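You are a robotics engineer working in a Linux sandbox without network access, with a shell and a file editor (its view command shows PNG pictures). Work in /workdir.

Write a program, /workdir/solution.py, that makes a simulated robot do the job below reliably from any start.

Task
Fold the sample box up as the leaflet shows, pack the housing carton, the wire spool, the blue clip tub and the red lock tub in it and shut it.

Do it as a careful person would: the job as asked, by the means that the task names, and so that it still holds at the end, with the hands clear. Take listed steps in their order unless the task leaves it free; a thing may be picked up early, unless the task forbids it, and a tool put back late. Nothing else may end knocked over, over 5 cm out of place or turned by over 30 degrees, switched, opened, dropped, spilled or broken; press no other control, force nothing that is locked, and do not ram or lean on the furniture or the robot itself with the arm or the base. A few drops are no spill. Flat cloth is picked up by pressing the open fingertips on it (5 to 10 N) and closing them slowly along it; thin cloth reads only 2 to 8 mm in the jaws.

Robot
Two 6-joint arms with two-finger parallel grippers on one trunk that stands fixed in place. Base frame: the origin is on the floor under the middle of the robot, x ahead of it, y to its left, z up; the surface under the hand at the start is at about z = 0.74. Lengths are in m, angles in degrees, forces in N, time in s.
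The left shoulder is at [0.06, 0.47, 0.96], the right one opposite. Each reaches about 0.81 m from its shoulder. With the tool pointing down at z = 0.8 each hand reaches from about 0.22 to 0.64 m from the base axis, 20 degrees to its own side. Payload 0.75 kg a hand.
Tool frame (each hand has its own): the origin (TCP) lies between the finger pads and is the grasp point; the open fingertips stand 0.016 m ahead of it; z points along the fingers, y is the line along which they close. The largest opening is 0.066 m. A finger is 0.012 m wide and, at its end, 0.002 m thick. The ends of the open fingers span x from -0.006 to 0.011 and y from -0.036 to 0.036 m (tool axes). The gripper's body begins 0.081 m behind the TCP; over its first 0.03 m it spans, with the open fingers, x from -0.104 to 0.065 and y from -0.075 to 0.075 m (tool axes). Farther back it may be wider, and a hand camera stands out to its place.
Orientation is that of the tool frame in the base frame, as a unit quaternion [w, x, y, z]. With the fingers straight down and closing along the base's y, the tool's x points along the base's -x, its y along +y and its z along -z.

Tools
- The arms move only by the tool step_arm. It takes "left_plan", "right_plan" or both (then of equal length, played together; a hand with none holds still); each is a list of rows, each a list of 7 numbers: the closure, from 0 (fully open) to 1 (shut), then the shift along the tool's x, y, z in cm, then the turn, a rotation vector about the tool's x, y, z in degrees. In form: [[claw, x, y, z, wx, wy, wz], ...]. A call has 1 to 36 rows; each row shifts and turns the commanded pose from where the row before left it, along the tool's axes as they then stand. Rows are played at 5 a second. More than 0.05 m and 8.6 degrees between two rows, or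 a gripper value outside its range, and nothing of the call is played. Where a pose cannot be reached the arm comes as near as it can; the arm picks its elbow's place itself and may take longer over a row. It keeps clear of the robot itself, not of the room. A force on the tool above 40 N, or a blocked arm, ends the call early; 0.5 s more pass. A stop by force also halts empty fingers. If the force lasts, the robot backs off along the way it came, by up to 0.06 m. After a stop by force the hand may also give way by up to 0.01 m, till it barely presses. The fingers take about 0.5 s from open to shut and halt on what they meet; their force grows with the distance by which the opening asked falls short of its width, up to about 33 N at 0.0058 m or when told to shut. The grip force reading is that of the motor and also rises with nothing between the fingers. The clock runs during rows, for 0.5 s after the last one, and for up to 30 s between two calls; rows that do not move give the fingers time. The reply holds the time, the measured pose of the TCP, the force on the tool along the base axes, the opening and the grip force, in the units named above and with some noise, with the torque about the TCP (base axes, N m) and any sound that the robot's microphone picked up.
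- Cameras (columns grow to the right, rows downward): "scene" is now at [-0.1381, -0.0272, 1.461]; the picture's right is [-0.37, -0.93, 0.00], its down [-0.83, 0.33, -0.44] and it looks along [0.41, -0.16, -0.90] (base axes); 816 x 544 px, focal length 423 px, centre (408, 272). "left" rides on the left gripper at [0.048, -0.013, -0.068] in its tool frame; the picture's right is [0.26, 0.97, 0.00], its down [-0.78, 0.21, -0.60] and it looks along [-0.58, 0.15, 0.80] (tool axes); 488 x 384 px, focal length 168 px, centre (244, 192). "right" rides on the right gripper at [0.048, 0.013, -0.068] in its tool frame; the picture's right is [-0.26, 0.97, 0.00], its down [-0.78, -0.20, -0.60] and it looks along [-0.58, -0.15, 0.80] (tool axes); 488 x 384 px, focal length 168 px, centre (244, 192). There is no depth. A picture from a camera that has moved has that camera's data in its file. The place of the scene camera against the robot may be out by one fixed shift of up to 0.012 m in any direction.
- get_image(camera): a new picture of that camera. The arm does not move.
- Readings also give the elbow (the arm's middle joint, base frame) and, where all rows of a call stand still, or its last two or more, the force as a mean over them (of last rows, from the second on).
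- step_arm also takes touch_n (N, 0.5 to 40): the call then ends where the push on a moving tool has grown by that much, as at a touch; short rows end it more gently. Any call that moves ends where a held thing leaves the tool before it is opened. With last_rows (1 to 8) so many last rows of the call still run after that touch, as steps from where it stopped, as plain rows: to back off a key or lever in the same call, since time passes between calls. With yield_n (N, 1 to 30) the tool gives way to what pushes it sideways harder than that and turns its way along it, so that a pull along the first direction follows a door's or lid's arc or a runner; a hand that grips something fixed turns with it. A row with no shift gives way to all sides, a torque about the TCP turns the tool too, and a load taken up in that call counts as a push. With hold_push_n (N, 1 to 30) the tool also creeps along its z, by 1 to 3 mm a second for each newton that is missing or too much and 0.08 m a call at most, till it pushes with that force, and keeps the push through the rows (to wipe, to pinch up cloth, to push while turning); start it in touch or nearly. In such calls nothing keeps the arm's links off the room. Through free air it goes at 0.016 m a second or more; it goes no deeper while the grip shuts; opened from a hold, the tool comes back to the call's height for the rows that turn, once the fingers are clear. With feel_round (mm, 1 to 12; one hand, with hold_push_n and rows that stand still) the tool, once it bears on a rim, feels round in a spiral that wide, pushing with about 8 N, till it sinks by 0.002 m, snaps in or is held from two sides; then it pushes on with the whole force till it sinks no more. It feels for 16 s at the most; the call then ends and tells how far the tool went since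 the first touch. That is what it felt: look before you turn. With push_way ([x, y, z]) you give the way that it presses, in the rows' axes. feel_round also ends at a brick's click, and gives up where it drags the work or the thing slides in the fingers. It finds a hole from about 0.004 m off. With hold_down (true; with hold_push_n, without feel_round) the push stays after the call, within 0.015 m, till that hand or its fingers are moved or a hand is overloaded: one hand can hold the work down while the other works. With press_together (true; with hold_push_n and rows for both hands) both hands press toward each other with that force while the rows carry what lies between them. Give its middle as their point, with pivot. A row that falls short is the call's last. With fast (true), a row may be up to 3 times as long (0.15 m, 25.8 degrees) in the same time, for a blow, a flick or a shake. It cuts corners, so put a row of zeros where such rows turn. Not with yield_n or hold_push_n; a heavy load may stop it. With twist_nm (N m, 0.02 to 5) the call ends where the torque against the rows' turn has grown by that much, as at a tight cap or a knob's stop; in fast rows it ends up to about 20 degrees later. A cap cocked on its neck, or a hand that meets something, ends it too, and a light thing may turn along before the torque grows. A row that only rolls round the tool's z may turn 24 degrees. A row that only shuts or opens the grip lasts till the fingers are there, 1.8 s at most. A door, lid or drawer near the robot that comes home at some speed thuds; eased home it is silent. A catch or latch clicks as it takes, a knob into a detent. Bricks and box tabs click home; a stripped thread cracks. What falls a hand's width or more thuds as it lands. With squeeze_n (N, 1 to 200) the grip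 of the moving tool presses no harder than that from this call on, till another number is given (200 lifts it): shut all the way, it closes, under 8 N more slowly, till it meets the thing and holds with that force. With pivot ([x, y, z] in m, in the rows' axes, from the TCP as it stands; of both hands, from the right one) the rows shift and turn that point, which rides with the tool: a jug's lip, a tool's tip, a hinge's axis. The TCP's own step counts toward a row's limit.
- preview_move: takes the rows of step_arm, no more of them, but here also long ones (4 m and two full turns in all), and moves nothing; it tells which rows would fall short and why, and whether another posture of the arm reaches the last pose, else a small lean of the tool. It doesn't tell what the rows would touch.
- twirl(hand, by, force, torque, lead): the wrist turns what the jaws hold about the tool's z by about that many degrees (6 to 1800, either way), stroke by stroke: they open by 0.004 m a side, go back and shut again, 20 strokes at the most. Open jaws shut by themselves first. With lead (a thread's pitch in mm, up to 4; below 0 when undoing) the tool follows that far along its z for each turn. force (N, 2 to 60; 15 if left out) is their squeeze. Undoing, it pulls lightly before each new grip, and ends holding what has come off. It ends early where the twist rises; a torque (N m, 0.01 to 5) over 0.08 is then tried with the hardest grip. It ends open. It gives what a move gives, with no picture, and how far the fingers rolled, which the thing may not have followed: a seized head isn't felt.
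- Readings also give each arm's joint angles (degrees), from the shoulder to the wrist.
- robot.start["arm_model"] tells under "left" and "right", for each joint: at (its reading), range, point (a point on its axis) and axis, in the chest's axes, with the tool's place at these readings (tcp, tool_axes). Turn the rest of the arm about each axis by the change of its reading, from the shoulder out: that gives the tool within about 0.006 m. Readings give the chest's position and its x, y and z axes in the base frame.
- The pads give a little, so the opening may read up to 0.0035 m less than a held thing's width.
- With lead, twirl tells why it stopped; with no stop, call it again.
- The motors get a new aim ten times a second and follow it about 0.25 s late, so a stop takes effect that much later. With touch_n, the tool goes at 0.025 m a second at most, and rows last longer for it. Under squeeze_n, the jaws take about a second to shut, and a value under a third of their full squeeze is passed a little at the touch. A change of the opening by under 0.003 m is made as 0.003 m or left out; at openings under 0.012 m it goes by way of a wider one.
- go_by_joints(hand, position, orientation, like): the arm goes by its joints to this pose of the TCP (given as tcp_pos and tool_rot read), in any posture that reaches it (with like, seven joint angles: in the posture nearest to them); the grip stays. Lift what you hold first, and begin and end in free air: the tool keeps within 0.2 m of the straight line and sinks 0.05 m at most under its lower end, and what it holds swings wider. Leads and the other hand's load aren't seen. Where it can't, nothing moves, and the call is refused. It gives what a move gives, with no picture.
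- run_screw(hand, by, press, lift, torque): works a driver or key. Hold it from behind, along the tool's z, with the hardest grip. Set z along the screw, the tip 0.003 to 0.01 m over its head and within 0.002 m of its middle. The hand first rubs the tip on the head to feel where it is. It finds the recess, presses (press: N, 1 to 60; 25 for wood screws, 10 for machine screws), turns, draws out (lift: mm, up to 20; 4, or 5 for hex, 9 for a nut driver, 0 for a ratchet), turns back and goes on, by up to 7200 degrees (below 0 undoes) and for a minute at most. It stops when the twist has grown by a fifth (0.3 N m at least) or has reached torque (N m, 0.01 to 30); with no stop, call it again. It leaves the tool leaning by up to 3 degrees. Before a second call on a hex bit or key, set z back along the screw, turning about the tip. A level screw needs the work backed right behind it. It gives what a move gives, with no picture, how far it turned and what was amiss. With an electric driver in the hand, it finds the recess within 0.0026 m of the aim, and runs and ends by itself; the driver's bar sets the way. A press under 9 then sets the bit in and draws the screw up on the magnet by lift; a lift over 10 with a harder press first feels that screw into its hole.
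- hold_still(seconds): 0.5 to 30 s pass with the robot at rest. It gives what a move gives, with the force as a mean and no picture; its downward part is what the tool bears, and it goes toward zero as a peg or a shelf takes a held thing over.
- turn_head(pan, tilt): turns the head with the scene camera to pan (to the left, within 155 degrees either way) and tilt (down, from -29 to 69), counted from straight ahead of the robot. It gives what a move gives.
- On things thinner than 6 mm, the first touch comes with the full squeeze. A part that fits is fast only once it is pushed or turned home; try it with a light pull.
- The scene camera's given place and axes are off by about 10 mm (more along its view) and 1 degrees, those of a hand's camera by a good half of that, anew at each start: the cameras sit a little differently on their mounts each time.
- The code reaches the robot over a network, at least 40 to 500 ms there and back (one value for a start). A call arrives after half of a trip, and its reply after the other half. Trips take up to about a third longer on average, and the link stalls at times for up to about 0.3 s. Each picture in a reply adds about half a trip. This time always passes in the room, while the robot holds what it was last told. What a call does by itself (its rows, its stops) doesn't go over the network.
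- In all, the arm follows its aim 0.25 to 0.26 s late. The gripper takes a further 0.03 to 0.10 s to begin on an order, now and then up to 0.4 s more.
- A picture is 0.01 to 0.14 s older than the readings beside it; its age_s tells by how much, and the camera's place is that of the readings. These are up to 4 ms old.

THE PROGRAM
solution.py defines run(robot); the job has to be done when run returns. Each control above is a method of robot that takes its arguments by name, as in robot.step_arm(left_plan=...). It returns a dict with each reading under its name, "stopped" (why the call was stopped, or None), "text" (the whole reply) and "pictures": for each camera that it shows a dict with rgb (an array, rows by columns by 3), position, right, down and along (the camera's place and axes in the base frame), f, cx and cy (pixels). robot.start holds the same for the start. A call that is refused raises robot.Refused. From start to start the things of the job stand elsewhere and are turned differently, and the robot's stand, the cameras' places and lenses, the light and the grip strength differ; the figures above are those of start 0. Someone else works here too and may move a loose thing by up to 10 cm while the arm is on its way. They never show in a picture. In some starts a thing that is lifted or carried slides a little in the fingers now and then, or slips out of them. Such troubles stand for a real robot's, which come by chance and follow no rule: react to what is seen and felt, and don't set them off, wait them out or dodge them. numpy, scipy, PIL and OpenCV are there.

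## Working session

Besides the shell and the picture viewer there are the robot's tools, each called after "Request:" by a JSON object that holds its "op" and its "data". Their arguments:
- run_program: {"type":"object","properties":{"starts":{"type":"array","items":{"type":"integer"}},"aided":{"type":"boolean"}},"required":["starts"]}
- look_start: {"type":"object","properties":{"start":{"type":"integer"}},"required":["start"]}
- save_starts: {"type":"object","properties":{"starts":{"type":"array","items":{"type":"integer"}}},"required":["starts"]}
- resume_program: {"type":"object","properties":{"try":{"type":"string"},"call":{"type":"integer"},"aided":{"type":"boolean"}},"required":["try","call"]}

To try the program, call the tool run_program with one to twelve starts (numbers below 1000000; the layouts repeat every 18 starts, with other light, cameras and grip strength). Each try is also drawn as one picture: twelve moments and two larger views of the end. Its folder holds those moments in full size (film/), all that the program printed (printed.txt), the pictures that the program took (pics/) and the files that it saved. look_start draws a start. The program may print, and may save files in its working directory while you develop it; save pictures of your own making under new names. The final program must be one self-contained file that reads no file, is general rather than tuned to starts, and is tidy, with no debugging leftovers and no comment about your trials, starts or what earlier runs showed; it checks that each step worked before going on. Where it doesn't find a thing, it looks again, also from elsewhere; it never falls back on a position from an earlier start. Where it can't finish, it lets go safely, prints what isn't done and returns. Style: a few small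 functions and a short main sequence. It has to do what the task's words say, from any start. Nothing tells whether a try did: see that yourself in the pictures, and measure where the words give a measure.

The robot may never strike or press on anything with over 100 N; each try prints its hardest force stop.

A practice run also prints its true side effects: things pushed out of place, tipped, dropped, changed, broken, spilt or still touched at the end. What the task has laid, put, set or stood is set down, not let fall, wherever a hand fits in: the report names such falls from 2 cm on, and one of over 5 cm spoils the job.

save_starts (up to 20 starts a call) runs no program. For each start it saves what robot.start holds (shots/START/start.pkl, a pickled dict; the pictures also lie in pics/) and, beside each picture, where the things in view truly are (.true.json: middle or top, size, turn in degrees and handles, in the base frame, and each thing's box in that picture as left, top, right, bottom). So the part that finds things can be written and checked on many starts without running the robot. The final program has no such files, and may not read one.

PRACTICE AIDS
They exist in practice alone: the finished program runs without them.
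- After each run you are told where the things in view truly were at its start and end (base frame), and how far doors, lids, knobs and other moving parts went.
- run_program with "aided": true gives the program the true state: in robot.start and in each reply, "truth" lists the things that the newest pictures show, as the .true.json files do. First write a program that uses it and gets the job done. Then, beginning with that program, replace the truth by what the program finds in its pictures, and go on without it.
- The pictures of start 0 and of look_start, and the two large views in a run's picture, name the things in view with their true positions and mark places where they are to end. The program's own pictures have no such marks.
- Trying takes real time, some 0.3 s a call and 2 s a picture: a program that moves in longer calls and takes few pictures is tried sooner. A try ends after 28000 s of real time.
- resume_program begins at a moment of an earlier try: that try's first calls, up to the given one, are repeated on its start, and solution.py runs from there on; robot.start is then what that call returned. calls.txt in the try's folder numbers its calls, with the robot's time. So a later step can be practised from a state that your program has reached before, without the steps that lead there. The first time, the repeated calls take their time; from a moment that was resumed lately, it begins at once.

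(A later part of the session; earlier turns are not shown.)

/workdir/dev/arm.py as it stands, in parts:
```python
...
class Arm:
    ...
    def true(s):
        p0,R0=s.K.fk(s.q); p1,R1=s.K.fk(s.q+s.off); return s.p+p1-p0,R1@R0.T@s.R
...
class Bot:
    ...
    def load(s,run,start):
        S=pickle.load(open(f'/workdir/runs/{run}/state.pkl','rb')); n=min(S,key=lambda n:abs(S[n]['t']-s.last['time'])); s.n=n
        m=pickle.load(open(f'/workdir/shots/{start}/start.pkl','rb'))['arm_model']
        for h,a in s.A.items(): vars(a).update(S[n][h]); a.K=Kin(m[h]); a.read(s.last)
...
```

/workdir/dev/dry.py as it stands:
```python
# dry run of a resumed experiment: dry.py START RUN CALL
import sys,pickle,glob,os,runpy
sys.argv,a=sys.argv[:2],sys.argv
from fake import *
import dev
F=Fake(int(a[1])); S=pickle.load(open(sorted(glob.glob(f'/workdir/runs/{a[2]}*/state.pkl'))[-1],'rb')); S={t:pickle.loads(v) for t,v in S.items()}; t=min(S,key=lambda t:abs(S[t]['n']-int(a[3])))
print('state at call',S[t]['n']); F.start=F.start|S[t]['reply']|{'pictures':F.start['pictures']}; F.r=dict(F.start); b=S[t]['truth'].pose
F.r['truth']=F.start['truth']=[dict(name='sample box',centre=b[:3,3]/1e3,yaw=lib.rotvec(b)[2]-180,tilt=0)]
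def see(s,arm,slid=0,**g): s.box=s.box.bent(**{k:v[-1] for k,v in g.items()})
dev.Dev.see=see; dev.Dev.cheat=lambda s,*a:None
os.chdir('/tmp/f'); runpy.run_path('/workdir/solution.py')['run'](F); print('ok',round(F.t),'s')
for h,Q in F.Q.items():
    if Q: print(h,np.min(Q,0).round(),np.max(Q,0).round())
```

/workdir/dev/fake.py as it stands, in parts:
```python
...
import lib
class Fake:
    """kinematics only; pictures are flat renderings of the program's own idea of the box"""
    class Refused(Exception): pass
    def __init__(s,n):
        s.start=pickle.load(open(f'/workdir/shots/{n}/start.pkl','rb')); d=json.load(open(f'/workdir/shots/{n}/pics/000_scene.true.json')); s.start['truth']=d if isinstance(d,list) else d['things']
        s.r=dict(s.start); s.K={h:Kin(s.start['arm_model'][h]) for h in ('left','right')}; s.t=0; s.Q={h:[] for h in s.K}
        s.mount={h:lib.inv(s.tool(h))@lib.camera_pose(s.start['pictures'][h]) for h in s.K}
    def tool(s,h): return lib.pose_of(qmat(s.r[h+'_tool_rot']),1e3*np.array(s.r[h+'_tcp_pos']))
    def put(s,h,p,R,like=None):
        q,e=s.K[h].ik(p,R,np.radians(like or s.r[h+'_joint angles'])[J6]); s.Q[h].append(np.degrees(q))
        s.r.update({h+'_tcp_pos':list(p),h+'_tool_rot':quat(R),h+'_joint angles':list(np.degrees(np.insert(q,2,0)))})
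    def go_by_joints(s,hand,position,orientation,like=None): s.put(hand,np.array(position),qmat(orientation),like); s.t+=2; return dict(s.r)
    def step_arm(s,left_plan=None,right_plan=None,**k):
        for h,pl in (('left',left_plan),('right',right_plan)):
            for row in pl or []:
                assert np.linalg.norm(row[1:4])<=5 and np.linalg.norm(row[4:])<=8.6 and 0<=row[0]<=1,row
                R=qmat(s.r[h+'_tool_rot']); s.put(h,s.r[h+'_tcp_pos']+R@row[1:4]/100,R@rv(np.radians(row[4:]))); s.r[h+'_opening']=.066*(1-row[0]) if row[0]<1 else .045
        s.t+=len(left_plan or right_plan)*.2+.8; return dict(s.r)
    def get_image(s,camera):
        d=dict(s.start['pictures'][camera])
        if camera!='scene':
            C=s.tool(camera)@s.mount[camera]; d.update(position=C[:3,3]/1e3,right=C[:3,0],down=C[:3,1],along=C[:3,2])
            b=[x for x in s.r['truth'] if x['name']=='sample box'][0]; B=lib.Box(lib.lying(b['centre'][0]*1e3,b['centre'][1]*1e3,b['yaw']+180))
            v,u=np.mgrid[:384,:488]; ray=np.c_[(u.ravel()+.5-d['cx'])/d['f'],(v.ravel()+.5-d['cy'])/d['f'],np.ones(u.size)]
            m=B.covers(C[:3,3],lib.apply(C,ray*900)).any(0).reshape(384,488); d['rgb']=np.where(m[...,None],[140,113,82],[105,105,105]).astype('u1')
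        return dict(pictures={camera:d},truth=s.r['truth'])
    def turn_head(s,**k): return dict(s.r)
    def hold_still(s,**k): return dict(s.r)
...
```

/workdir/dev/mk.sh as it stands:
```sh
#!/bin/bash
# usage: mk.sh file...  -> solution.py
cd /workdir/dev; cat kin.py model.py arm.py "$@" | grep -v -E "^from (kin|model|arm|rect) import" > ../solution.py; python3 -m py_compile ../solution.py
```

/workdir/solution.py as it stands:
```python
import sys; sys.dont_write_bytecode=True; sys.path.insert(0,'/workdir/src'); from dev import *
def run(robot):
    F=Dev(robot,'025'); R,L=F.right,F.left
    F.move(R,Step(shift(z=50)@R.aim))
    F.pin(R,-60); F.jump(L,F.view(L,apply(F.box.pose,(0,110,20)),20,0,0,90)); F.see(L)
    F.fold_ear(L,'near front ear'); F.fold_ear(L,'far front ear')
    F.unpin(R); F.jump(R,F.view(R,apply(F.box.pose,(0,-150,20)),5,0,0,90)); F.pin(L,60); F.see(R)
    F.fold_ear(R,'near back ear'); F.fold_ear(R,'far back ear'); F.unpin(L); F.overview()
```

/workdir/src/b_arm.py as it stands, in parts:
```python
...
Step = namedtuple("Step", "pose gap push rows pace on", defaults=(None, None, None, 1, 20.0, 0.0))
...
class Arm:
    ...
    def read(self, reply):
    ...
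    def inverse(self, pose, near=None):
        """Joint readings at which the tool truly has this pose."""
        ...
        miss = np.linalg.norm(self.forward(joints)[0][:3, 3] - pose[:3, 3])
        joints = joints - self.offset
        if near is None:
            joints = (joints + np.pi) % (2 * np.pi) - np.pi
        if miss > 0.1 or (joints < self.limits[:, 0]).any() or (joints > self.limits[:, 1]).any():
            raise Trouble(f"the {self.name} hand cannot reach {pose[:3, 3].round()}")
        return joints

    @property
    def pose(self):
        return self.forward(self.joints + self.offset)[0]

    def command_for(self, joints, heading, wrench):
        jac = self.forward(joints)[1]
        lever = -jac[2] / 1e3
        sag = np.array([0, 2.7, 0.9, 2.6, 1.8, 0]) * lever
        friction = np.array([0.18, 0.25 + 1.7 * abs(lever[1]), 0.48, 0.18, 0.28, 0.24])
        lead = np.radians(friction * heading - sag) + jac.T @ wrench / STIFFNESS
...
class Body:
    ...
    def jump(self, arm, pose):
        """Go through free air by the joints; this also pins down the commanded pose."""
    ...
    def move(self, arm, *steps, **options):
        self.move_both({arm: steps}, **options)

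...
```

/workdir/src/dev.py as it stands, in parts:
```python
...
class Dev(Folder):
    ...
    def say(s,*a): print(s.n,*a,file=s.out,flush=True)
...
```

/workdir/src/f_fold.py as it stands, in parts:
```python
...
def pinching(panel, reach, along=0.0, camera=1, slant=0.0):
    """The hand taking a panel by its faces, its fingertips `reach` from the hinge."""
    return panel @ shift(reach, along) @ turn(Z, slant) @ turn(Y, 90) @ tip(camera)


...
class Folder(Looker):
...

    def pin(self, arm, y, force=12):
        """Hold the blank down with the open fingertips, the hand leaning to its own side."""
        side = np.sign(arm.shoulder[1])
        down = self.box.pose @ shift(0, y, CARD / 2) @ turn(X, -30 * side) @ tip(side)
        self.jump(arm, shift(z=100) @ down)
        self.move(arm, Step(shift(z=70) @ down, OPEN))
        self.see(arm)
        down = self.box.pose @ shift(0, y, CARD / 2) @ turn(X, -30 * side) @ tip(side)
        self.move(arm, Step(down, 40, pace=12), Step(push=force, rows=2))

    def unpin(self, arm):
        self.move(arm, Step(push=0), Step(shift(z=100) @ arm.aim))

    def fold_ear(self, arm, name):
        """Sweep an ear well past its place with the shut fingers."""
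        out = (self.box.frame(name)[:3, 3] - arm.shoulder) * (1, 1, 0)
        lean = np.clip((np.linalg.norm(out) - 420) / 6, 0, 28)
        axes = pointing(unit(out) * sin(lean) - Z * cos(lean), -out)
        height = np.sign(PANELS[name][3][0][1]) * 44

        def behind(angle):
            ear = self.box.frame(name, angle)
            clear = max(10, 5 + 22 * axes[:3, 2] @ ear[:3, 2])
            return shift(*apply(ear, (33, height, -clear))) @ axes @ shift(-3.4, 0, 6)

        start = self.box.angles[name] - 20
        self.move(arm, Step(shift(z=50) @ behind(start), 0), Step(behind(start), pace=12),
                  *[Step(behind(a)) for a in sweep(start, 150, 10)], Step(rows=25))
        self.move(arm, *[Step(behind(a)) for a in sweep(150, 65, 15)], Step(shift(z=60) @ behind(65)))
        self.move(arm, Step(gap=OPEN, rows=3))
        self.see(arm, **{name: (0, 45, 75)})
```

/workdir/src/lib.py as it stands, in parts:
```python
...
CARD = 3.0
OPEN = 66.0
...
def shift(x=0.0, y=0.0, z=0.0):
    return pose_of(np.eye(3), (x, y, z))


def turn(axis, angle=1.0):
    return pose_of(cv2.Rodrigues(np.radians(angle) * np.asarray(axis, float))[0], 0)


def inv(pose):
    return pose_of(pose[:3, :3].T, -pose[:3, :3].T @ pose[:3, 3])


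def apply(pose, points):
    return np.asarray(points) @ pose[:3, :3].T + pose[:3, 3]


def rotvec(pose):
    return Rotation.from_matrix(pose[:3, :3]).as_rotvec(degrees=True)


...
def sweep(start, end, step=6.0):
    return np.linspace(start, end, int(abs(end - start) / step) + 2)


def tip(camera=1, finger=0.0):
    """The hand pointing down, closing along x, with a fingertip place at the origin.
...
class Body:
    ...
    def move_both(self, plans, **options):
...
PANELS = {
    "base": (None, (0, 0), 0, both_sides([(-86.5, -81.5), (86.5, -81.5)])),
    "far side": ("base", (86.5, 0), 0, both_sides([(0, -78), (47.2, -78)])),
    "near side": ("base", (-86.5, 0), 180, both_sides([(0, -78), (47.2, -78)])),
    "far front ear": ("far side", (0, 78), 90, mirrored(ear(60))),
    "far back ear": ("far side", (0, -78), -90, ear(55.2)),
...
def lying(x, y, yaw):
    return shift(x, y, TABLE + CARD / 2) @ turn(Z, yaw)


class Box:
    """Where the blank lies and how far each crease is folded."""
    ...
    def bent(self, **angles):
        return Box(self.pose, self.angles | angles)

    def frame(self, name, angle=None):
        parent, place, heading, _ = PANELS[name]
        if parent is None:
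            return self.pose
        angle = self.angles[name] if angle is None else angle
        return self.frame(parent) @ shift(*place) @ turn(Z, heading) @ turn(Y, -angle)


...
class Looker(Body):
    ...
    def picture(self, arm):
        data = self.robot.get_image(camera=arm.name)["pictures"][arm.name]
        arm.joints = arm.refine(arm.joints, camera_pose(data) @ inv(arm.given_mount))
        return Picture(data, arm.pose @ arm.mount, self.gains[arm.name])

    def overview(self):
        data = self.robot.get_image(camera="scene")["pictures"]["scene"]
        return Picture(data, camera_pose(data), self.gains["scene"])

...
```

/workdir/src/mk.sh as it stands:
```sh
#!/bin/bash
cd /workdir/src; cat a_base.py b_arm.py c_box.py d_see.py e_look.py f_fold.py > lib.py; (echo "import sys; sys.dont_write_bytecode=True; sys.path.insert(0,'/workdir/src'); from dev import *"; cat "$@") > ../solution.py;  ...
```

```bash
cd /workdir; python3 - <<'E'
import re
s=open('dev/fake.py').read()
s=s.replace("""    def go_by_joints(""","""    def check(s):
        f=sys._getframe(1)
        while f.f_code.co_name in('move','move_both','jump','f','step_arm','go_by_joints'): f=f.f_back
        T={h:s.tool(h) for h in s.K}; d={}
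        for a,b in(('left','right'),('right','left')):
            p=lib.apply(T[a],HP); q=lib.apply(lib.inv(T[b]),p)
            d['hands']=min(d.get('hands',1e9),*[box_d(q,*B) for B in HB]); d['plat']=min(d.get('plat',1e9),box_d(p,(-500,-900,0),(170,900,830))); d['table']=min(d.get('table',1e9),p[:NB,2].min()-740)
        for k,v in d.items():
            if v<(25 if k=='hands' else 12): key=(f.f_code.co_name,f.f_back.f_lineno,k); s.near[key]=min(s.near.get(key,1e9),round(v))
    def go_by_joints(""")
s=s.replace("s.t+=2; return","s.t+=2; s.check(); return")
s=s.replace("""        for h,pl in (('left',left_plan),('right',right_plan)):
            for row in pl or []:
""","""        for i in range(len(left_plan or right_plan)):
            s.check()
            for h,row in [(h,pl[i]) for h,pl in (('left',left_plan),('right',right_plan)) if pl]:
""")
s=s.replace("s.t=0; s.Q","s.t=0; s.near={}; s.Q")
s=s.replace("class Fake:","""HB=[((-104,-75,-150),(65,75,-81)),((-8,-20,-81),(16,20,16))]
def grid(a,b): return np.stack(np.meshgrid(*[np.linspace(u,v,9) for u,v in zip(a,b)]),-1).reshape(-1,3)
HP=np.r_[grid(*HB[0]),grid(*HB[1])]; NB=729
def box_d(p,a,b):
    e=np.maximum(a-p,p-b); return (np.linalg.norm(np.maximum(e,0),axis=1)+np.minimum(e.max(1),0)).min()
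class Fake:""")
s=s.replace("print('ok',round(F.t),'s')","print('ok',round(F.t),'s',F.near)")
open('dev/fake.py','w').write(s)
s=open('dev/dry.py').read()
s=s.replace("print('ok',round(F.t),'s')","print('ok',round(F.t),'s',F.near)")
open('dev/dry.py','w').write(s)

s=open('src/f_fold.py').read()
i=s.index("    def fold_ear(")
s=s[:i]+'''    def fold_ear(self, arm, name):
        """Pinch an ear from above and roll it well past its place."""
        side, up = PANELS[name][0], np.sign(PANELS[name][3][0][1])
        rest = self.box.angles[side]

        def held(angle, wall=87, camera=None):
            panel = self.box.bent(**{side: wall}).frame(name, angle)
            return pinching(panel, 33, 23 * up, camera or best, 90 * up)

        best = arm.easiest({c: [held(a, 87, c) for a in (0, 50, 100, 146)] for c in (1, -1)})
        start = self.box.angles[name]
        self.jump(arm, held(start, 87) @ shift(z=-75))
        self.move(arm, Step(held(start, 87) @ shift(z=-60), 40))
        self.see(arm)
        self.move(arm, Step(held(start, rest) @ shift(z=-30)), Step(held(start, rest), pace=10),
                  Step(gap=0, rows=4))
        self.move(arm, *[Step(held(a)) for a in sweep(start, 146)], Step(rows=25))
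        self.move(arm, *[Step(held(a)) for a in sweep(146, 84)], Step(gap=24, rows=3),
                  Step(held(84) @ shift(z=-60)), Step(gap=OPEN, rows=2))
        self.see(arm, **{name: (0, 45, 80)})
'''
open('src/f_fold.py','w').write(s)
s=open('src/b_arm.py').read()
s=s.replace('''    @property
    def pose(self):''','''    def margin(self, path):
        """How far (degrees) the joints stay from their limits along a path of poses."""
        joints, least = None, np.inf
        try:
            for pose in path:
                joints = self.inverse(pose, joints)
                least = min(least, np.abs(joints[:, None] - self.limits).min())
        except Trouble:
            return -1.0
        return np.degrees(least)

    def easiest(self, paths):
        return max(paths, key=lambda key: self.margin(paths[key]))

    @property
    def pose(self):''')
open('src/b_arm.py','w').write(s)
E
cat > src/e7.py <<'E'
def run(robot):
    F=Dev(robot,'025'); R,L=F.right,F.left
    F.say({k:np.round(np.array(v['centre'])*1e3).tolist() for k,v in F.things.items()})
    goal=lying(335,-20,0); g=goal@inv(F.box.pose)@R.aim
    F.move(R,Step(g,pace=12),Step(gap=30,rows=2),Step(g@shift(z=-60))); F.box.pose=goal
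    F.pin(R,-165)
    F.fold_ear(L,'far front ear'); F.fold_ear(L,'near front ear')
    F.unpin(R); F.pin(L,150)
    F.fold_ear(R,'near back ear'); F.fold_ear(R,'far back ear'); F.unpin(L); F.overview()
E
src/mk.sh e7.py; cd dev; python3 dry.py 17 025 96; head -3 /tmp/f/out.txt
```

```text
state at call 96
96 resumed at 226.9 226.9Traceback (most recent call last):
  File "/workdir/dev/dry.py", line 11, in <module>
    os.chdir('/tmp/f'); runpy.run_path('/workdir/solution.py')['run'](F); print('ok',round(F.t),'s',F.near)
                        ~~~~~~~~~~~~~~~~~~~~~~~~~~~~~~~~~~~~~~~~~~~~~^^^
  File "/workdir/solution.py", line 4, in run
    F.say({k:np.round(np.array(v['centre'])*1e3).tolist() for k,v in F.things.items()})
                               ~^^^^^^^^^^
KeyError: 'centre'
```

```bash
cd /workdir; sed -i "s/for k,v in F.things.items()})/for k,v in F.things.items() if 'centre' in v})/" src/e7.py; src/mk.sh e7.py; cd dev; python3 dry.py 17 025 96; head -3 /tmp/f/out.txt; python3 -c "
import json;T=json.load(open('/workdir/shots/17/pics/000_scene.true.json'));T=T if isinstance(T,list) else T['things']
for t in T:
    if not t['name'].startswith('sample'): print(t)"
```

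```text
state at call 96
96 resumed at 226.9 226.9
96 {'housing carton': [526.0, 156.0, 751.0], 'wire spool': [642.0, 203.0, 751.0], 'blue clip tub': [338.0, 178.0, 751.0], 'red lock tub': [302.0, 339.0, 751.0], 'black lead plug': [467.0, 452.0, 746.0], 'black test lead': [348.0, 429.0, 743.0], 'red test lead': [348.0, 527.0, 743.0], 'orange t-shirt': [411.0, -549.0, 770.0], 'red lead plug': [467.0, 504.0, 746.0], 'leaflet': [725.0, -164.0, 873.0]}
97 run r -137,32,93 e 2,7,13 g30/33 F9 fs=79 ns=80 @=374,-88,1
{'name': 'housing carton', 'centre': [0.526, 0.156, 0.751], 'size': [0.054, 0.038, 0.022], 'yaw': 96.0, 'tilt': 0, 'foot_top_z': [0.74, 0.762], 'box': [353, 315, 373, 330]}
{'name': 'wire spool', 'centre': [0.642, 0.203, 0.751], 'size': [0.044, 0.044, 0.022], 'yaw': 96.0, 'tilt': 0, 'foot_top_z': [0.74, 0.762], 'box': [347, 287, 361, 302]}
{'name': 'blue clip tub', 'centre': [0.338, 0.178, 0.751], 'size': [0.044, 0.044, 0.022], 'yaw': 103.0, 'tilt': 0, 'foot_top_z': [0.74, 0.762], 'box': [334, 370, 352, 390]}
{'name': 'red lock tub', 'centre': [0.302, 0.339, 0.751], 'size': [0.044, 0.044, 0.022], 'yaw': -3.0, 'tilt': 0, 'foot_top_z': [0.74, 0.762], 'box': [264, 380, 285, 401]}
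{'name': 'black lead plug', 'centre': [0.467, 0.406, 0.746], 'size': [0.015, 0.012, 0.037], 'yaw': -90.0, 'tilt': 90, 'foot_top_z': [0.74, 0.752], 'box': [268, 331, 277, 343]}Traceback (most recent call last):
  File "/workdir/dev/dry.py", line 11, in <module>
    os.chdir('/tmp/f'); runpy.run_path('/workdir/solution.py')['run'](F); print('ok',round(F.t),'s',F.near)
                        ~~~~~~~~~~~~~~~~~~~~~~~~~~~~~~~~~~~~~~~~~~~~~^^^
  File "/workdir/solution.py", line 8, in run
    F.fold_ear(L,'far front ear'); F.fold_ear(L,'near front ear')
                                   ~~~~~~~~~~^^^^^^^^^^^^^^^^^^^^
  File "/workdir/src/lib.py", line 799, in fold_ear
    self.move(arm, Step(held(start, rest) @ shift(z=-30)), Step(held(start, rest), pace=10),
    ~~~~~~~~~^^^^^^^^^^^^^^^^^^^^^^^^^^^^^^^^^^^^^^^^^^^^^^^^^^^^^^^^^^^^^^^^^^^^^^^^^^^^^^^
              Step(gap=0, rows=4))
              ^^^^^^^^^^^^^^^^^^^^
  File "/workdir/src/lib.py", line 246, in move
    self.move_both({arm: steps}, **options)
    ~~~~~~~~~~~~~~^^^^^^^^^^^^^^^^^^^^^^^^^
  File "/workdir/src/dev.py", line 32, in move_both
    try: Folder.move_both(s,plans,**k); s.save()
         ~~~~~~~~~~~~~~~~^^^^^^^^^^^^^
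  File "/workdir/src/lib.py", line 249, in move_both
    plans = {arm: arm.rows(steps) for arm, steps in plans.items()}
                  ~~~~~~~~^^^^^^^
  File "/workdir/src/lib.py", line 217, in rows
    rows.append(self.row(blend(self.aim, pose, t), self.gap + t * (gap - self.gap),
                ~~~~~~~~^^^^^^^^^^^^^^^^^^^^^^^^^^^^^^^^^^^^^^^^^^^^^^^^^^^^^^^^^^^
                         self.wrench + t * (wrench - self.wrench)))
                         ^^^^^^^^^^^^^^^^^^^^^^^^^^^^^^^^^^^^^^^^^
  File "/workdir/src/lib.py", line 196, in row
    joints = self.inverse(pose, self.wanted)
  File "/workdir/src/lib.py", line 166, in inverse
    raise Trouble(f"the {self.name} hand cannot reach {pose[:3, 3].round()}")
lib.Trouble: the left hand cannot reach [232.  94. 827.]
```

```bash
cd /workdir; cat > dev/st.py <<'E'
import sys,pickle,glob
sys.path.insert(0,'/workdir/src'); sys.dont_write_bytecode=True
from dev import *
def state(run,call):
    S=pickle.load(open(sorted(glob.glob(f'/workdir/runs/{run}*/state.pkl'))[-1],'rb')); S=[pickle.loads(v) for v in S.values()]; d=min(S,key=lambda d:abs(d['n']-call))
    F=Dev.__new__(Dev); vars(F).update(d); return F
def q(arm,path):
    j=None
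    for p in path:
        try: j=arm.inverse(p,j); print(np.degrees(j).round())
        except Trouble as e: print(e)
E
cd dev; python3 - <<'E'
from st import *
F=state('025',96); L=F.left; B=Box(lying(335,-20,0),F.box.angles)
for c in(1,-1):
  for w in (87,78):
    print(c,w); q(L,[pinching(B.bent(**{'near side':w}).frame('near front ear',a),33,23,c,90) for a in (0,50,100,146)])
E
```

```text
1 87
[ 65.  30. 105.  -5.  46. 160.]
[ 62.  33.  99.  -5.  49. 107.]
[63. 37. 90. -5. 53. 57.]
[66. 40. 85. -5. 56. 14.]
1 78
the left hand cannot reach [240.  94. 780.]
[ 67.  31. 103. -17.  44. 121.]
[ 67.  35.  95. -16.  49.  70.]
[ 70.  38.  90. -16.  51.  26.]
-1 87
[ 65.  31. 103.  -5.  47. -20.]
[ 63.  33.  98.  -5.  49. -72.]
[  64.   37.   91.   -5.   53. -122.]
[  66.   39.   88.   -5.   54. -165.]
-1 78
[ 70.  29. 107. -19.  42.  -5.]
[ 67.  31. 102. -18.  45. -58.]
[  68.   34.   96.  -17.   48. -109.]
[  70.   37.   92.  -16.   50. -154.]
```

```bash
cd /workdir; python3 - <<'E'
s=open('src/f_fold.py').read()
s=s.replace('''        best = arm.easiest({c: [held(a, 87, c) for a in (0, 50, 100, 146)] for c in (1, -1)})
''','''        best = arm.easiest({c: [held(0, rest, c), held(70, 87, c), held(146, 87, c)] for c in (1, -1)})
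''')
open('src/f_fold.py','w').write(s)
E
sed -i "s/lying(335,-20,0)/lying(320,-33,0)/; s/pin(L,150)/pin(L,160)/; /F.say({k/d" src/e7.py; src/mk.sh e7.py; cd dev; python3 dry.py 17 025 96
```

```text
state at call 96
ok 114 s {('fold_ear', 7, 'plat'): -73, ('fold_ear', 9, 'plat'): -78, ('fold_ear', 9, 'table'): 11}
left [  42.   12.   53.  -70.   24. -164.] [ 96.  55. 121.  67.  84. 110.]
right [  32.    6.   71.  -70.   24. -170.] [ 98.  45. 130.  78.  74. 102.]
```

```bash
cd /workdir; cat /tmp/f/out.txt | cut -c1-100 | head -40
```

```text
96 resumed at 226.9 226.9
97 run r -153,20,92 e 2,7,12 g30/33 F9 fs=79 ns=80 @=374,-88,1
99 pin r -56,-110,71 e -0,-1,-0 g66/33 F9 
100 pin r -56,-115,-6 e 0,-6,-8 r -2,-1,1 g40/33 F9 
102 fold_ear l 38,164,84 e -1,-2,1 g40/0 F1 
103 fold_ear l 39,163,24 e -2,-2,1 g45/0 F1 
105 fold_ear l 21,103,30 e 4,-2,7 g45/0 F1 
106 fold_ear l 13,131,112 e 7,-5,27 r -2,-2,0 g66/0 F1 
108 fold_ear l -140,169,83 e 2,1,0 g40/0 F1 
109 fold_ear l -155,164,16 e 1,-5,3 g45/0 F1 
111 fold_ear l -122,103,29 e -0,-5,5 g45/0 F1 
112 fold_ear l -108,130,107 e 1,-8,22 r -3,-1,-0 g66/0 F1 
113 unpin r -50,-104,117 e 6,5,15 r 1,-2,-0 g40/33 F9 
115 pin l -50,216,72 e 0,0,0 g66/0 F1 
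116 pin l -50,222,-7 e -0,6,-9 r 2,-1,-2 g40/0 F1 
118 fold_ear r -145,-55,83 e 1,-1,-0 g40/33 F9 
119 fold_ear r -159,-49,15 e 1,5,1 g45/33 F9 
121 fold_ear r -123,11,28 e 0,5,4 g45/33 F9 
122 fold_ear r -110,-16,102 e 2,8,18 r 2,-1,0 g66/33 F9 
124 fold_ear r 35,-55,84 e -1,2,1 g40/33 F9 
125 fold_ear r 35,-55,23 e -2,2,1 g45/33 F9 
127 fold_ear r 19,7,29 e 4,3,6 g45/33 F9 
128 fold_ear r 11,-22,108 e 7,5,23 r 2,-2,-0 g66/33 F9 
129 unpin l -45,210,121 e 5,-6,19 r -2,-2,0 g40/0 F1 
```

```bash
cd /workdir/dev; sed -i "s/        for k,v in d.items():/        if os.environ.get('V') and d['plat']<-30: print(d,[(T[h][:3,3].round(),T[h][:3,2].round(2)) for h in T])\n        for k,v in d.items():/" fake.py; V=1 python3 dry.py 17 025 96 | head -5
```

```text
state at call 96
{'hands': np.float64(152.5627677885308), 'plat': np.float64(-42.54226158305016), 'table': np.float64(47.45773841694984)} [(array([189.,  73., 797.]), array([ 0.8,  0. , -0.6])), (array([ 328., -208.,  755.]), array([ 0. ,  0.5, -0.9]))]
{'hands': np.float64(160.39308782550768), 'plat': np.float64(-59.998062298092464), 'table': np.float64(30.001937701907536)} [(array([183.,  73., 791.]), array([ 0.8, -0. , -0.5])), (array([ 328., -208.,  755.]), array([ 0. ,  0.5, -0.9]))]
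{'hands': np.float64(153.21293214536652), 'plat': np.float64(-66.41367335326856), 'table': np.float64(23.586326646731436)} [(array([192.,  72., 784.]), array([ 0.8, -0. , -0.6])), (array([ 328., -208.,  755.]), array([ 0. ,  0.5, -0.9]))]
{'hands': np.float64(148.2343984592962), 'plat': np.float64(-72.18314560402814), 'table': np.float64(17.81685439597186)} [(array([201.,  72., 778.]), array([ 0.8, -0. , -0.6])), (array([ 328., -208.,  755.]), array([ 0. ,  0.5, -0.9]))]
```

```bash
cd /workdir; sed -i "s/F.box.pose=goal/F.box=Box(goal,F.box.angles|{'near side':79})/" src/e7.py; src/mk.sh e7.py; cd dev; python3 dry.py 17 025 96
```

```text
state at call 96
ok 109 s {}
left [  42.   12.   53.  -17.   24. -164.] [ 73.  55. 121.  67.  84. 110.]
right [  32.    6.   71.  -15.   24. -170.] [ 72.  45. 130.  78.  74. 102.]
```

Request:
{"op": "resume_program", "data": {"try": "025_start17", "call": 96, "aided": true}}

```text
start 17: the program crashed; ended at 298 s after 30 calls; force stops 0; side effects: sample box inner is still touched; picture: runs/027_start17/film.png
truly, at the start (base frame, m): sample box middle [0.405, -0.088, 0.741], turned -167.0 degrees; housing carton middle [0.526, 0.156, 0.751], turned 96.0 degrees; sample box inside top [0.406, -0.09, 0.743], turned -167.0 degrees; wire spool middle [0.642, 0.203, 0.751], turned 96.0 degrees; blue clip tub middle [0.338, 0.178, 0.751], turned 103.0 degrees; red lock tub middle [0.302, 0.339, 0.751], turned -3.0 degrees; sample box right side middle [0.298, -0.113, 0.741], turned to 0.0 degrees (shut 90.0, open 0.0); sample box front wall middle [0.381, 0.014, 0.741], turned to -0.0 degrees (shut 90.0, open 0.0); sample box right front ear middle [0.274, -0.009, 0.741], turned to -0.0 degrees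 (shut 90.0, open 0.0); sample box wall top middle [0.375, 0.041, 0.741], turned to -0.0 degrees (shut 90.0, open 0.0); sample box inner wall middle [0.369, 0.066, 0.741], turned to 0.0 degrees (shut 90.0, open 0.0); sample box back wall middle [0.43, -0.19, 0.741], turned to -0.0 degrees (shut 90.0, open 0.0); sample box right back ear middle [0.323, -0.215, 0.741], turned to 0.0 degrees (shut 90.0, open 0.0); sample box left side middle [0.513, -0.063, 0.741], turned to 0.0 degrees (shut 90.0, open 0.0); sample box left front ear middle [0.488, 0.042, 0.741], turned to -0.0 degrees (shut 90.0, open 0.0); black lead plug middle [0.467, 0.406, 0.746], turned -90.0 degrees
truly, at the end (base frame, m): sample box middle [0.329, -0.028, 0.742], turned 179.0 degrees; housing carton middle [0.526, 0.156, 0.751], turned 96.0 degrees; sample box inside top [0.329, -0.03, 0.743], turned 179.0 degrees; wire spool middle [0.642, 0.203, 0.751], turned 96.0 degrees; blue clip tub middle [0.338, 0.178, 0.751], turned 103.0 degrees; red lock tub middle [0.302, 0.339, 0.751], turned -3.0 degrees; sample box inner wall middle [0.331, 0.13, 0.741], turned to 0.1 degrees (shut 90.0, open 0.0); sample box wall top middle [0.331, 0.104, 0.741], turned to -0.1 degrees (shut 90.0, open 0.0); sample box right back ear middle [0.236, -0.132, 0.765], turned to -1.3 degrees (shut 90.0, open 0.0); sample box front wall middle [0.33, 0.077, 0.741], turned to 0.1 degrees (shut 90.0, open 0.0); sample box left front ear middle [0.391, 0.052, 0.769], turned to 83.2 degrees (shut 90.0, open 0.0); sample box right front ear middle [0.268, 0.054, 0.77], turned to 83.7 degrees (shut 90.0, open 0.0); sample box right side middle [0.238, -0.027, 0.765], turned to 80.1 degrees (shut 90.0, open 0.0); sample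 box right lid wing middle [0.226, -0.235, 0.742], turned to 0.4 degrees (shut 90.0, open 0.0); sample box back wall middle [0.327, -0.134, 0.742], turned to -0.4 degrees (shut 90.0, open 0.0); sample box lid middle [0.326, -0.234, 0.742], turned to 0.3 degrees (shut 90.0, open 0.0)
truly, parts that move: sample box right side turns from 90 (shut) to 0 (open) degrees: 0 at the start, 0 to 135.5 on the way, 80.1 at the end; sample box front wall turns from 90 (shut) to 0 (open) degrees: -0 at the start, -0 to 0.5 on the way, 0.1 at the end; sample box right front ear turns from 90 (shut) to 0 (open) degrees: -0 at the start, -1.5 to 144.9 on the way, 83.7 at the end; sample box wall top turns from 90 (shut) to 0 (open) degrees: -0 at the start, -0.1 to -0 on the way, -0.1 at the end; sample box inner wall turns from 90 (shut) to 0 (open) degrees: 0 at the start, 0 to 0.1 on the way, 0.1 at the end; sample box back wall turns from 90 (shut) to 0 (open) degrees: -0 at the start, -1.3 to 0.3 on the way, -0.4 at the end; sample box right back ear turns from 90 (shut) to 0 (open) degrees: 0 at the start, -1.5 to 0.2 on the way, -1.3 at the end; sample box left side turns from 90 (shut) to 0 (open) degrees: 0 at the start, 0 to 137.5 on the way, 81.4 at the end
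Traceback (most recent call last):
  File "solution.py", line 9, in run
    F.fold_ear(R,'near back ear'); F.fold_ear(R,'far back ear'); F.unpin(L); F.overview()
    ~~~~~~~~~~^^^^^^^^^^^^^^^^^^^
  File "/workdir/src/lib.py", line 799, in fold_ear
    self.move(arm, Step(held(start, rest) @ shift(z=-30)), Step(held(start, rest), pace=10),
    ~~~~~~~~~^^^^^^^^^^^^^^^^^^^^^^^^^^^^^^^^^^^^^^^^^^^^^^^^^^^^^^^^^^^^^^^^^^^^^^^^^^^^^^^
  File "/workdir/src/lib.py", line 246, in move
    self.move_both({arm: steps}, **options)
    ~~~~~~~~~~~~~~^^^^^^^^^^^^^^^^^^^^^^^^^
  File "/workdir/src/dev.py", line 32, in move_both
    try: Folder.move_both(s,plans,**k); s.save()
         ~~~~~~~~~~~~~~~~^^^^^^^^^^^^^
  File "/workdir/src/lib.py", line 257, in move_both
    raise Trouble(self.reply["stopped"] or "a hand fell short")
lib.Trouble: a hand fell short
```

```bash
cd /workdir; cat runs/027*/out.txt
```

```text
96 resumed at 226.9 226.9
97 run r -108,-51,77 e -1,0,-2 g30/0 F8 fs=79 ns=74 @=327,-29,-1
99 pin r -6,-169,72 e -2,0,0 g66/0 F6 
100 fit r s0.57 -1.5,-8.3,0.5 -0.1,-0.1,-0.3 ns=78/74
101 pin r -5,-176,3 e -2,-2,1 g40/1 F33 @=328,-28,-1
103 fold_ear l 88,102,80 e -1,1,-3 g40/0 F5 
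104 fit l s0.70 2.4,-4.4,0.5 0.1,0.1,-0.2 ns=78/74
105 fold_ear l 92,107,16 e -2,1,-7 g2/33 F18 fs=77
107 fold_ear l 69,45,22 e -3,-1,-3 g2/33 F17 fs=83 ffe=142 @=328,-28,-1(2, 1)
108 fold_ear l 62,79,83 e 2,2,-2 g66/0 F9 fs=81 ffe=83 @=328,-28,-1
109 fit l s0.69 1.9,-5.1,-0.5 -0.1,-0.1,-0.1 fs=77/81 ns=78/74 ffe=80/83
111 fold_ear l -88,107,80 e 1,1,-2 g40/0 F4 
112 fit l s0.72 3.1,-5.5,-0.5 -0.1,0.1,-0.0 fs=77/81 ns=78/74 ffe=80/83
113 fold_ear l -90,108,21 e -1,2,-1 g2/33 F5 ns=79 @=329,-28,-1
115 fold_ear l -67,45,24 e -0,-1,1 g2/33 F10 ns=86 nfe=145 @=329,-28,-1(2, 0)
116 fold_ear l -57,76,83 e -1,-0,-1 g66/0 F8 ns=80 nfe=84 @=329,-28,-1
117 fit l s0.72 1.8,-6.3,-0.7 0.1,0.0,-0.1 fs=77/81 ffe=80/83 nfe=80/84
118 unpin r -4,-176,103 e 1,-1,1 g40/0 F8 
120 pin l 1,153,72 e -1,-1,1 g66/0 F6 
121 fit l s0.63 2.7,-5.5,0.6 -0.2,0.2,-0.3 fs=78/81 ffe=80/83 nfe=80/84
122 pin l 4,156,3 e 1,1,2 g40/0 F23 
124 fold_ear r -89,-118,84 e -1,-2,0 g40/0 F7 
125 fit r s0.61 -0.1,-5.9,0.0 0.1,0.1,0.1 fs=78/81 ffe=80/83 nfe=80/84
126 fold_ear r -97,-119,56 e -6,-1,34 g40/0 F5  right hand out of reach, approached as far as the arm can: row 2 (row 
```

```bash
cd /workdir; tail -2 runs/027*/calls.txt | cut -c1-600; cd dev; python3 - <<'E'
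from st import *
F=state('027',126); R=F.right; print(F.n, R.aim.round(2), np.degrees(R.wanted).round())
E
```

```text
125 297.1 s get_image
126 298.4 s step_arm
124 [[  -0.    -1.     0.1  237.7]
 [  -1.     0.    -0.  -138.7]
 [   0.    -0.1   -1.   841.6]
 [   0.     0.     0.     1. ]] [ 63.  16. 113.   0.  49. -25.]
```

```bash
cd /workdir; cat > src/t2.py <<'E'
def run(robot):
    F=Dev(robot,'027'); R,L=F.right,F.left
    def pv(goal):
        c=inv(R.command)@goal; return robot.preview_move(right_plan=[[0.4,*(c[:3,3]/10).tolist(),*rotvec(c).tolist()]])['text']
    for x in (230,240,250,260):
        for roll in (0,-45,-90,-135,90):
            g=shift(x,-140,763)@turn(Y,-10)@tip(-1)@turn(Z,roll); F.say(x,roll,g[:3,0].round(1),pv(g)[:(330 if x==230 and roll==0 else 150)].replace('\n',' '))
E
src/mk.sh t2.py
```

```text
(no output)
```

Request:
{"op": "resume_program", "data": {"try": "027_start17", "call": 124, "aided": true}}

```text
start 17: the program ran to its end; ended at 301 s after 20 calls; force stops 0; side effects: sample box inner is still touched; picture: runs/028_start17/film.png
truly, at the start (base frame, m): sample box middle [0.405, -0.088, 0.741], turned -167.0 degrees; housing carton middle [0.526, 0.156, 0.751], turned 96.0 degrees; sample box inside top [0.406, -0.09, 0.743], turned -167.0 degrees; wire spool middle [0.642, 0.203, 0.751], turned 96.0 degrees; blue clip tub middle [0.338, 0.178, 0.751], turned 103.0 degrees; red lock tub middle [0.302, 0.339, 0.751], turned -3.0 degrees; sample box right side middle [0.298, -0.113, 0.741], turned to 0.0 degrees (shut 90.0, open 0.0); sample box front wall middle [0.381, 0.014, 0.741], turned to -0.0 degrees (shut 90.0, open 0.0); sample box right front ear middle [0.274, -0.009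, 0.741], turned to -0.0 degrees (shut 90.0, open 0.0); sample box wall top middle [0.375, 0.041, 0.741], turned to -0.0 degrees (shut 90.0, open 0.0); sample box inner wall middle [0.369, 0.066, 0.741], turned to 0.0 degrees (shut 90.0, open 0.0); sample box back wall middle [0.43, -0.19, 0.741], turned to -0.0 degrees (shut 90.0, open 0.0); sample box right back ear middle [0.323, -0.215, 0.741], turned to 0.0 degrees (shut 90.0, open 0.0); sample box left side middle [0.513, -0.063, 0.741], turned to 0.0 degrees (shut 90.0, open 0.0); sample box left front ear middle [0.488, 0.042, 0.741], turned to -0.0 degrees (shut 90.0, open 0.0); black lead plug middle [0.467, 0.406, 0.746], turned -90.0 degrees
truly, at the end (base frame, m): sample box middle [0.329, -0.028, 0.742], turned 179.0 degrees; housing carton middle [0.526, 0.156, 0.751], turned 96.0 degrees; sample box inside top [0.329, -0.03, 0.743], turned 179.0 degrees; wire spool middle [0.642, 0.203, 0.751], turned 96.0 degrees; blue clip tub middle [0.338, 0.178, 0.751], turned 103.0 degrees; red lock tub middle [0.302, 0.339, 0.751], turned -3.0 degrees; sample box inner wall middle [0.331, 0.13, 0.741], turned to 0.1 degrees (shut 90.0, open 0.0); sample box wall top middle [0.331, 0.104, 0.741], turned to -0.1 degrees (shut 90.0, open 0.0); sample box front wall middle [0.33, 0.077, 0.741], turned to 0.1 degrees (shut 90.0, open 0.0); sample box right back ear middle [0.236, -0.132, 0.765], turned to -1.3 degrees (shut 90.0, open 0.0); sample box left front ear middle [0.392, 0.052, 0.769], turned to 83.2 degrees (shut 90.0, open 0.0); sample box right front ear middle [0.268, 0.054, 0.77], turned to 83.7 degrees (shut 90.0, open 0.0); sample box right side middle [0.238, -0.027, 0.765], turned to 80.1 degrees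 (shut 90.0, open 0.0); sample box back wall middle [0.327, -0.134, 0.742], turned to -0.4 degrees (shut 90.0, open 0.0); sample box right lid wing middle [0.226, -0.235, 0.742], turned to 0.4 degrees (shut 90.0, open 0.0); sample box lid middle [0.326, -0.234, 0.742], turned to 0.3 degrees (shut 90.0, open 0.0)
truly, parts that move: sample box right side turns from 90 (shut) to 0 (open) degrees: 0 at the start, 0 to 86.5 on the way, 80.1 at the end; sample box front wall turns from 90 (shut) to 0 (open) degrees: -0 at the start, -0 to 0.2 on the way, 0.1 at the end; sample box right front ear turns from 90 (shut) to 0 (open) degrees: -0 at the start, -1.4 to 144.9 on the way, 83.7 at the end; sample box wall top turns from 90 (shut) to 0 (open) degrees: -0 at the start, -0.1 to -0 on the way, -0.1 at the end; sample box inner wall turns from 90 (shut) to 0 (open) degrees: 0 at the start, 0 to 0.1 on the way, 0.1 at the end; sample box back wall turns from 90 (shut) to 0 (open) degrees: -0 at the start, -1.3 to 0.1 on the way, -0.4 at the end; sample box right back ear turns from 90 (shut) to 0 (open) degrees: 0 at the start, -1.4 to 0 on the way, -1.3 at the end; sample box left side turns from 90 (shut) to 0 (open) degrees: 0 at the start, 0 to 83.4 on the way, 81.4 at the end
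```

```bash
cd /workdir; cat runs/028*/out.txt
```

```text
124 resumed at 296.9 296.9
124 230 0 [ 0. -1.  0.] right hand would fall short: row 1 (row 1: the arm would meet the robot's body; short by 0.017 m and 3.0 degrees; no clear posture reaches the last pose from here; it does with the tool turned by [-10.0, 11.0, -2.0] degrees about the base axes)
124 230 -45 [ 0.7 -0.7  0.1] right hand would fall short: row 1 (row 1: the arm would meet the robot's body; short by 0.026 m and 19.0 degrees; no clear posture reaches the last p
124 230 -90 [ 1.  -0.   0.2] every row is in reach
124 230 -135 [0.7 0.7 0.1] right hand would fall short: row 1 (row 1: the arm would meet the robot's body; short by 0.01 m and 20.0 degrees; no clear posture reaches the last po
124 230 90 [-1.  -0.  -0.2] every row is in reach
124 240 0 [ 0. -1.  0.] every row is in reach
124 240 -45 [ 0.7 -0.7  0.1] right hand would fall short: row 1 (row 1: the arm would meet the robot's body; short by 0.014 m and 10.0 degrees; no clear posture reaches the last p
124 240 -90 [ 1.  -0.   0.2] every row is in reach
124 240 -135 [0.7 0.7 0.1] right hand would fall short: row 1 (row 1: the arm would meet the robot's body; short by 0.001 m and 3.0 degrees; no clear posture reaches the last po
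124 240 90 [-1.  -0.  -0.2] every row is in reach
124 250 0 [ 0. -1.  0.] every row is in reach
124 250 -45 [ 0.7 -0.7  0.1] every row is in reach
124 250 -90 [ 1.  -0.   0.2] every row is in reach
124 250 -135 [0.7 0.7 0.1] every row is in reach
124 250 90 [-1.  -0.  -0.2] every row is in reach
124 260 0 [ 0. -1.  0.] every row is in reach
124 260 -45 [ 0.7 -0.7  0.1] every row is in reach
124 260 -90 [ 1.  -0.   0.2] every row is in reach
124 260 -135 [0.7 0.7 0.1] every row is in reach
124 260 90 [-1.  -0.  -0.2] every row is in reach
```

```bash
cd /workdir; python3 - <<'E'
s=open('src/f_fold.py').read()
i=s.index("    def pin(")
s=s[:i]+'''    def pin(self, arm, y, lean=0, force=12):
        """Hold the blank down with the fingertips, the hand leaning to its own side."""
        side = np.sign(arm.shoulder[1])
        down = shift(0, y, CARD / 2) @ turn(X, -lean * side) @ turn(Y, lean / 3) @ tip(-side)
        self.jump(arm, shift(z=110) @ self.box.pose @ down)
        self.move(arm, Step(shift(z=80) @ self.box.pose @ down, 60))
        self.see(arm)
        self.move(arm, Step(self.box.pose @ down, 14, pace=12), Step(push=force, rows=2))

    def unpin(self, arm):
        self.move(arm, Step(push=0), Step(shift(z=100) @ arm.aim))

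    def grasp(self, arm, grip):
        """Pinch a standing panel; grip gives the hand's pose for the box as last seen."""
        self.jump(arm, grip() @ shift(z=-75))
        self.move(arm, Step(grip() @ shift(z=-60), 40))
        self.see(arm)
        self.move(arm, Step(grip() @ shift(z=-30)), Step(grip(), pace=10), Step(gap=0, rows=4))

    def release(self, arm, gap=24):
        self.move(arm, Step(gap=gap, push=0, rows=3), Step(arm.aim @ shift(z=-60)),
                  Step(gap=60, rows=2))

    def fold_ear(self, arm, name):
        """Pinch an ear from above and roll it well past its place."""
        side, up = PANELS[name][0], np.sign(PANELS[name][3][0][1])

        def held(angle, camera):
            return pinching(self.box.bent(**{side: 87}).frame(name, angle), 33, 24 * up, camera, 90 * up)

        start = self.box.angles[name]
        camera = arm.easiest({c: [held(a, c) for a in (start, 80, 146)] for c in (1, -1)})
        self.grasp(arm, lambda: held(start, camera))
        self.move(arm, *[Step(held(a, camera)) for a in sweep(start, 146)], Step(rows=25),
                  *[Step(held(a, camera)) for a in sweep(146, 84)])
        self.release(arm)
        self.see(arm, **{name: (0, 45, 80)})

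    def hold_side(self, arm, name, along=0):
        def held(camera):
            return pinching(self.box.frame(name, 88), 24, along, camera)

        camera = arm.easiest({c: [held(c)] for c in (1, -1)})
        self.grasp(arm, lambda: held(camera))

    def fold_front(self):
        """Get under the inner wall, raise the front wall and roll the inner wall over the ears."""
        left, right = self.left, self.right

        def hand(x, z, lean, gap, camera):
            return self.box.frame("front", 0) @ shift(x, 0, z) @ turn(Y, lean) @ tip(camera, -gap / 2)

        def pushing(front, top, inner, lean, gap, force):
            wall = self.box.bent(front=front, top=top, inner=inner).frame("inner")
            x, _, z = apply(inv(self.box.frame("front", 0)) @ wall, (28, 0, -3))
            return Step(hand(x, z, lean, gap, camera), gap, force * wall[:3, 2], pace=7)

        camera = left.easiest({c: [hand(80, 8, 40, 0, c), hand(-20, 28, 0, 0, c)] for c in (1, -1)})
        self.jump(left, hand(130, 90, 40, 0, camera))
        self.see(left)
        self.hold_side(right, "near side")
        self.move_both({right: [Step(shift(z=50) @ right.aim, pace=8)],
                        left: [Step(hand(125, 12, 40, 0, camera), 0, pace=10)]})
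        self.move(left, Step(hand(78, 10, 40, 0, camera), pace=8), Step(hand(78, 30, 40, 0, camera)))
        self.move(right, Step(shift(z=-50) @ right.aim, pace=8))
        self.release(right)
        self.box = self.box.bent(front=25, top=3, inner=3)
        self.pin(right, -40, 25, 15)
        self.move(left, *[pushing(a, a / 3.5, a / 4.5, 40, 0, a / 25) for a in (30, 45, 60)])
        self.move(left, pushing(75, 22, 17, 40, 30, 3), pushing(90, 26, 20, 40, 38, 4))
        self.picture(left)
        self.move(left, pushing(90, 38, 30, 36, 40, 4), pushing(90, 50, 40, 30, 42, 5))
        self.picture(left)
        self.move(left, pushing(90, 62, 50, 16, 37, 5), pushing(90, 75, 60, 0, 30, 4))
        self.picture(left)
        self.move(left, Step(hand(-8.3, 24, 0, 9.8, camera), 12, (0, 0, 0), rows=5), Step(gap=0, rows=4))
        self.move(left, Step(push=-4 * self.box.pose[:3, 1] - 4 * Z, rows=3), Step(rows=3))
        self.release(left, 30)
        self.see(left, front=(60, 90), top=(90,), inner=(90,))
'''
open('src/f_fold.py','w').write(s)
E
cat > src/e8.py <<'E'
def run(robot):
    F=Dev(robot,'027'); R,L=F.right,F.left
    F.fold_ear(R,'near back ear'); F.fold_ear(R,'far back ear'); F.unpin(L)
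    F.fold_front(); F.overview()
E
src/mk.sh e8.py; cd dev; python3 dry.py 17 027 122
```

```text
state at call 122
ok 85 s {}
left [  28.   13.   74.   -2.   28. -105.] [ 58.  44. 127.  86.  69.  58.]
right [ 41.  12.  72.  -1.  35. -50.] [ 68.  45. 117.  46.  69. 156.]
```

```bash
cd /workdir; cat >> src/dev.py <<'E'
    def quick(s,arm,name,to):
        c=np.array(s.things[name]['centre'])*1e3+[1,-5,0]; g=shift(c[0],c[1],745)@turn(Z,-60)@tip(-1); h=shift(*to,745)@turn(Z,-60)@tip(-1)
        s.jump(arm,shift(z=80)@g); s.move(arm,Step(gap=OPEN),Step(g,pace=12),Step(gap=0,rows=4),Step(shift(z=50)@g),Step(shift(z=50)@h),Step(h,pace=10),Step(gap=OPEN,rows=3),Step(shift(z=80)@h))
E
sed -i "s/    F.fold_front()/    F.quick(L,'blue clip tub',(450,260)); F.fold_front()/" src/e8.py; src/mk.sh e8.py; cd dev; python3 dry.py 17 027 122
```

```text
state at call 122
ok 95 s {}
left [  27.   13.   74.   -2.   28. -105.] [ 58.  44. 127.  86.  69.  79.]
right [ 41.  12.  72.  -1.  35. -50.] [ 68.  45. 117.  46.  69. 156.]
```

Request:
{"op": "resume_program", "data": {"try": "027_start17", "call": 122, "aided": true}}

```text
start 17: the program ran to its end; ended at 403 s after 45 calls; force stops 0; side effects: sample box is still touched; picture: runs/029_start17/film.png
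truly, at the start (base frame, m): sample box middle [0.405, -0.088, 0.741], turned -167.0 degrees; housing carton middle [0.526, 0.156, 0.751], turned 96.0 degrees; sample box inside top [0.406, -0.09, 0.743], turned -167.0 degrees; wire spool middle [0.642, 0.203, 0.751], turned 96.0 degrees; blue clip tub middle [0.338, 0.178, 0.751], turned 103.0 degrees; red lock tub middle [0.302, 0.339, 0.751], turned -3.0 degrees; sample box right side middle [0.298, -0.113, 0.741], turned to 0.0 degrees (shut 90.0, open 0.0); sample box front wall middle [0.381, 0.014, 0.741], turned to -0.0 degrees (shut 90.0, open 0.0); sample box right front ear middle [0.274, -0.009, 0.741], turned to -0.0 degrees (shut 90.0, open 0.0); sample box wall top middle [0.375, 0.041, 0.741], turned to -0.0 degrees (shut 90.0, open 0.0); sample box inner wall middle [0.369, 0.066, 0.741], turned to 0.0 degrees (shut 90.0, open 0.0); sample box back wall middle [0.43, -0.19, 0.741], turned to -0.0 degrees (shut 90.0, open 0.0); sample box right back ear middle [0.323, -0.215, 0.741], turned to 0.0 degrees (shut 90.0, open 0.0); sample box left side middle [0.513, -0.063, 0.741], turned to 0.0 degrees (shut 90.0, open 0.0); sample box left front ear middle [0.488, 0.042, 0.741], turned to -0.0 degrees (shut 90.0, open 0.0); black lead plug middle [0.467, 0.406, 0.746], turned -90.0 degrees
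truly, at the end (base frame, m): sample box middle [0.322, -0.049, 0.741], turned 179.0 degrees; housing carton middle [0.526, 0.156, 0.751], turned 96.0 degrees; sample box inside top [0.322, -0.051, 0.743], turned 179.0 degrees; wire spool middle [0.642, 0.203, 0.751], turned 96.0 degrees; blue clip tub middle [0.446, 0.268, 0.751], turned 104.0 degrees; red lock tub middle [0.302, 0.339, 0.751], turned -3.0 degrees; sample box back wall middle [0.32, -0.154, 0.741], turned to 0.2 degrees (shut 90.0, open 0.0); sample box left back ear middle [0.385, -0.134, 0.768], turned to 77.9 degrees (shut 90.0, open 0.0); sample box right back ear middle [0.256, -0.129, 0.769], turned to 83.6 degrees (shut 90.0, open 0.0); sample box left front ear middle [0.385, 0.031, 0.769], turned to 82.8 degrees (shut 90.0, open 0.0); sample box right front ear middle [0.262, 0.034, 0.77], turned to 83.7 degrees (shut 90.0, open 0.0); sample box left side middle [0.412, -0.051, 0.765], turned to 81.5 degrees (shut 90.0, open 0.0); sample box front wall middle [0.325, 0.056, 0.743], turned to 2.6 degrees (shut 90.0, open 0.0); sample box right side middle [0.232, -0.047, 0.765], turned to 80.3 degrees (shut 90.0, open 0.0); sample box wall top middle [0.325, 0.083, 0.744], turned to 0.6 degrees (shut 90.0, open 0.0); sample box inner wall middle [0.326, 0.109, 0.746], turned to 0.8 degrees (shut 90.0, open 0.0)
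truly, parts that move: sample box right side turns from 90 (shut) to 0 (open) degrees: 0 at the start, 0 to 90.5 on the way, 80.3 at the end; sample box front wall turns from 90 (shut) to 0 (open) degrees: -0 at the start, -3.2 to 17.4 on the way, 2.6 at the end; sample box right front ear turns from 90 (shut) to 0 (open) degrees: -0 at the start, -1.4 to 144.9 on the way, 83.7 at the end; sample box wall top turns from 90 (shut) to 0 (open) degrees: -0 at the start, -0.3 to 8.9 on the way, 0.6 at the end; sample box inner wall turns from 90 (shut) to 0 (open) degrees: 0 at the start, 0 to 7.7 on the way, 0.8 at the end; sample box back wall turns from 90 (shut) to 0 (open) degrees: -0 at the start, -1.3 to 0.2 on the way, 0.2 at the end; sample box right back ear turns from 90 (shut) to 0 (open) degrees: 0 at the start, -1.4 to 145.9 on the way, 83.6 at the end; sample box left side turns from 90 (shut) to 0 (open) degrees: 0 at the start, 0 to 87.2 on the way, 81.5 at the end
```

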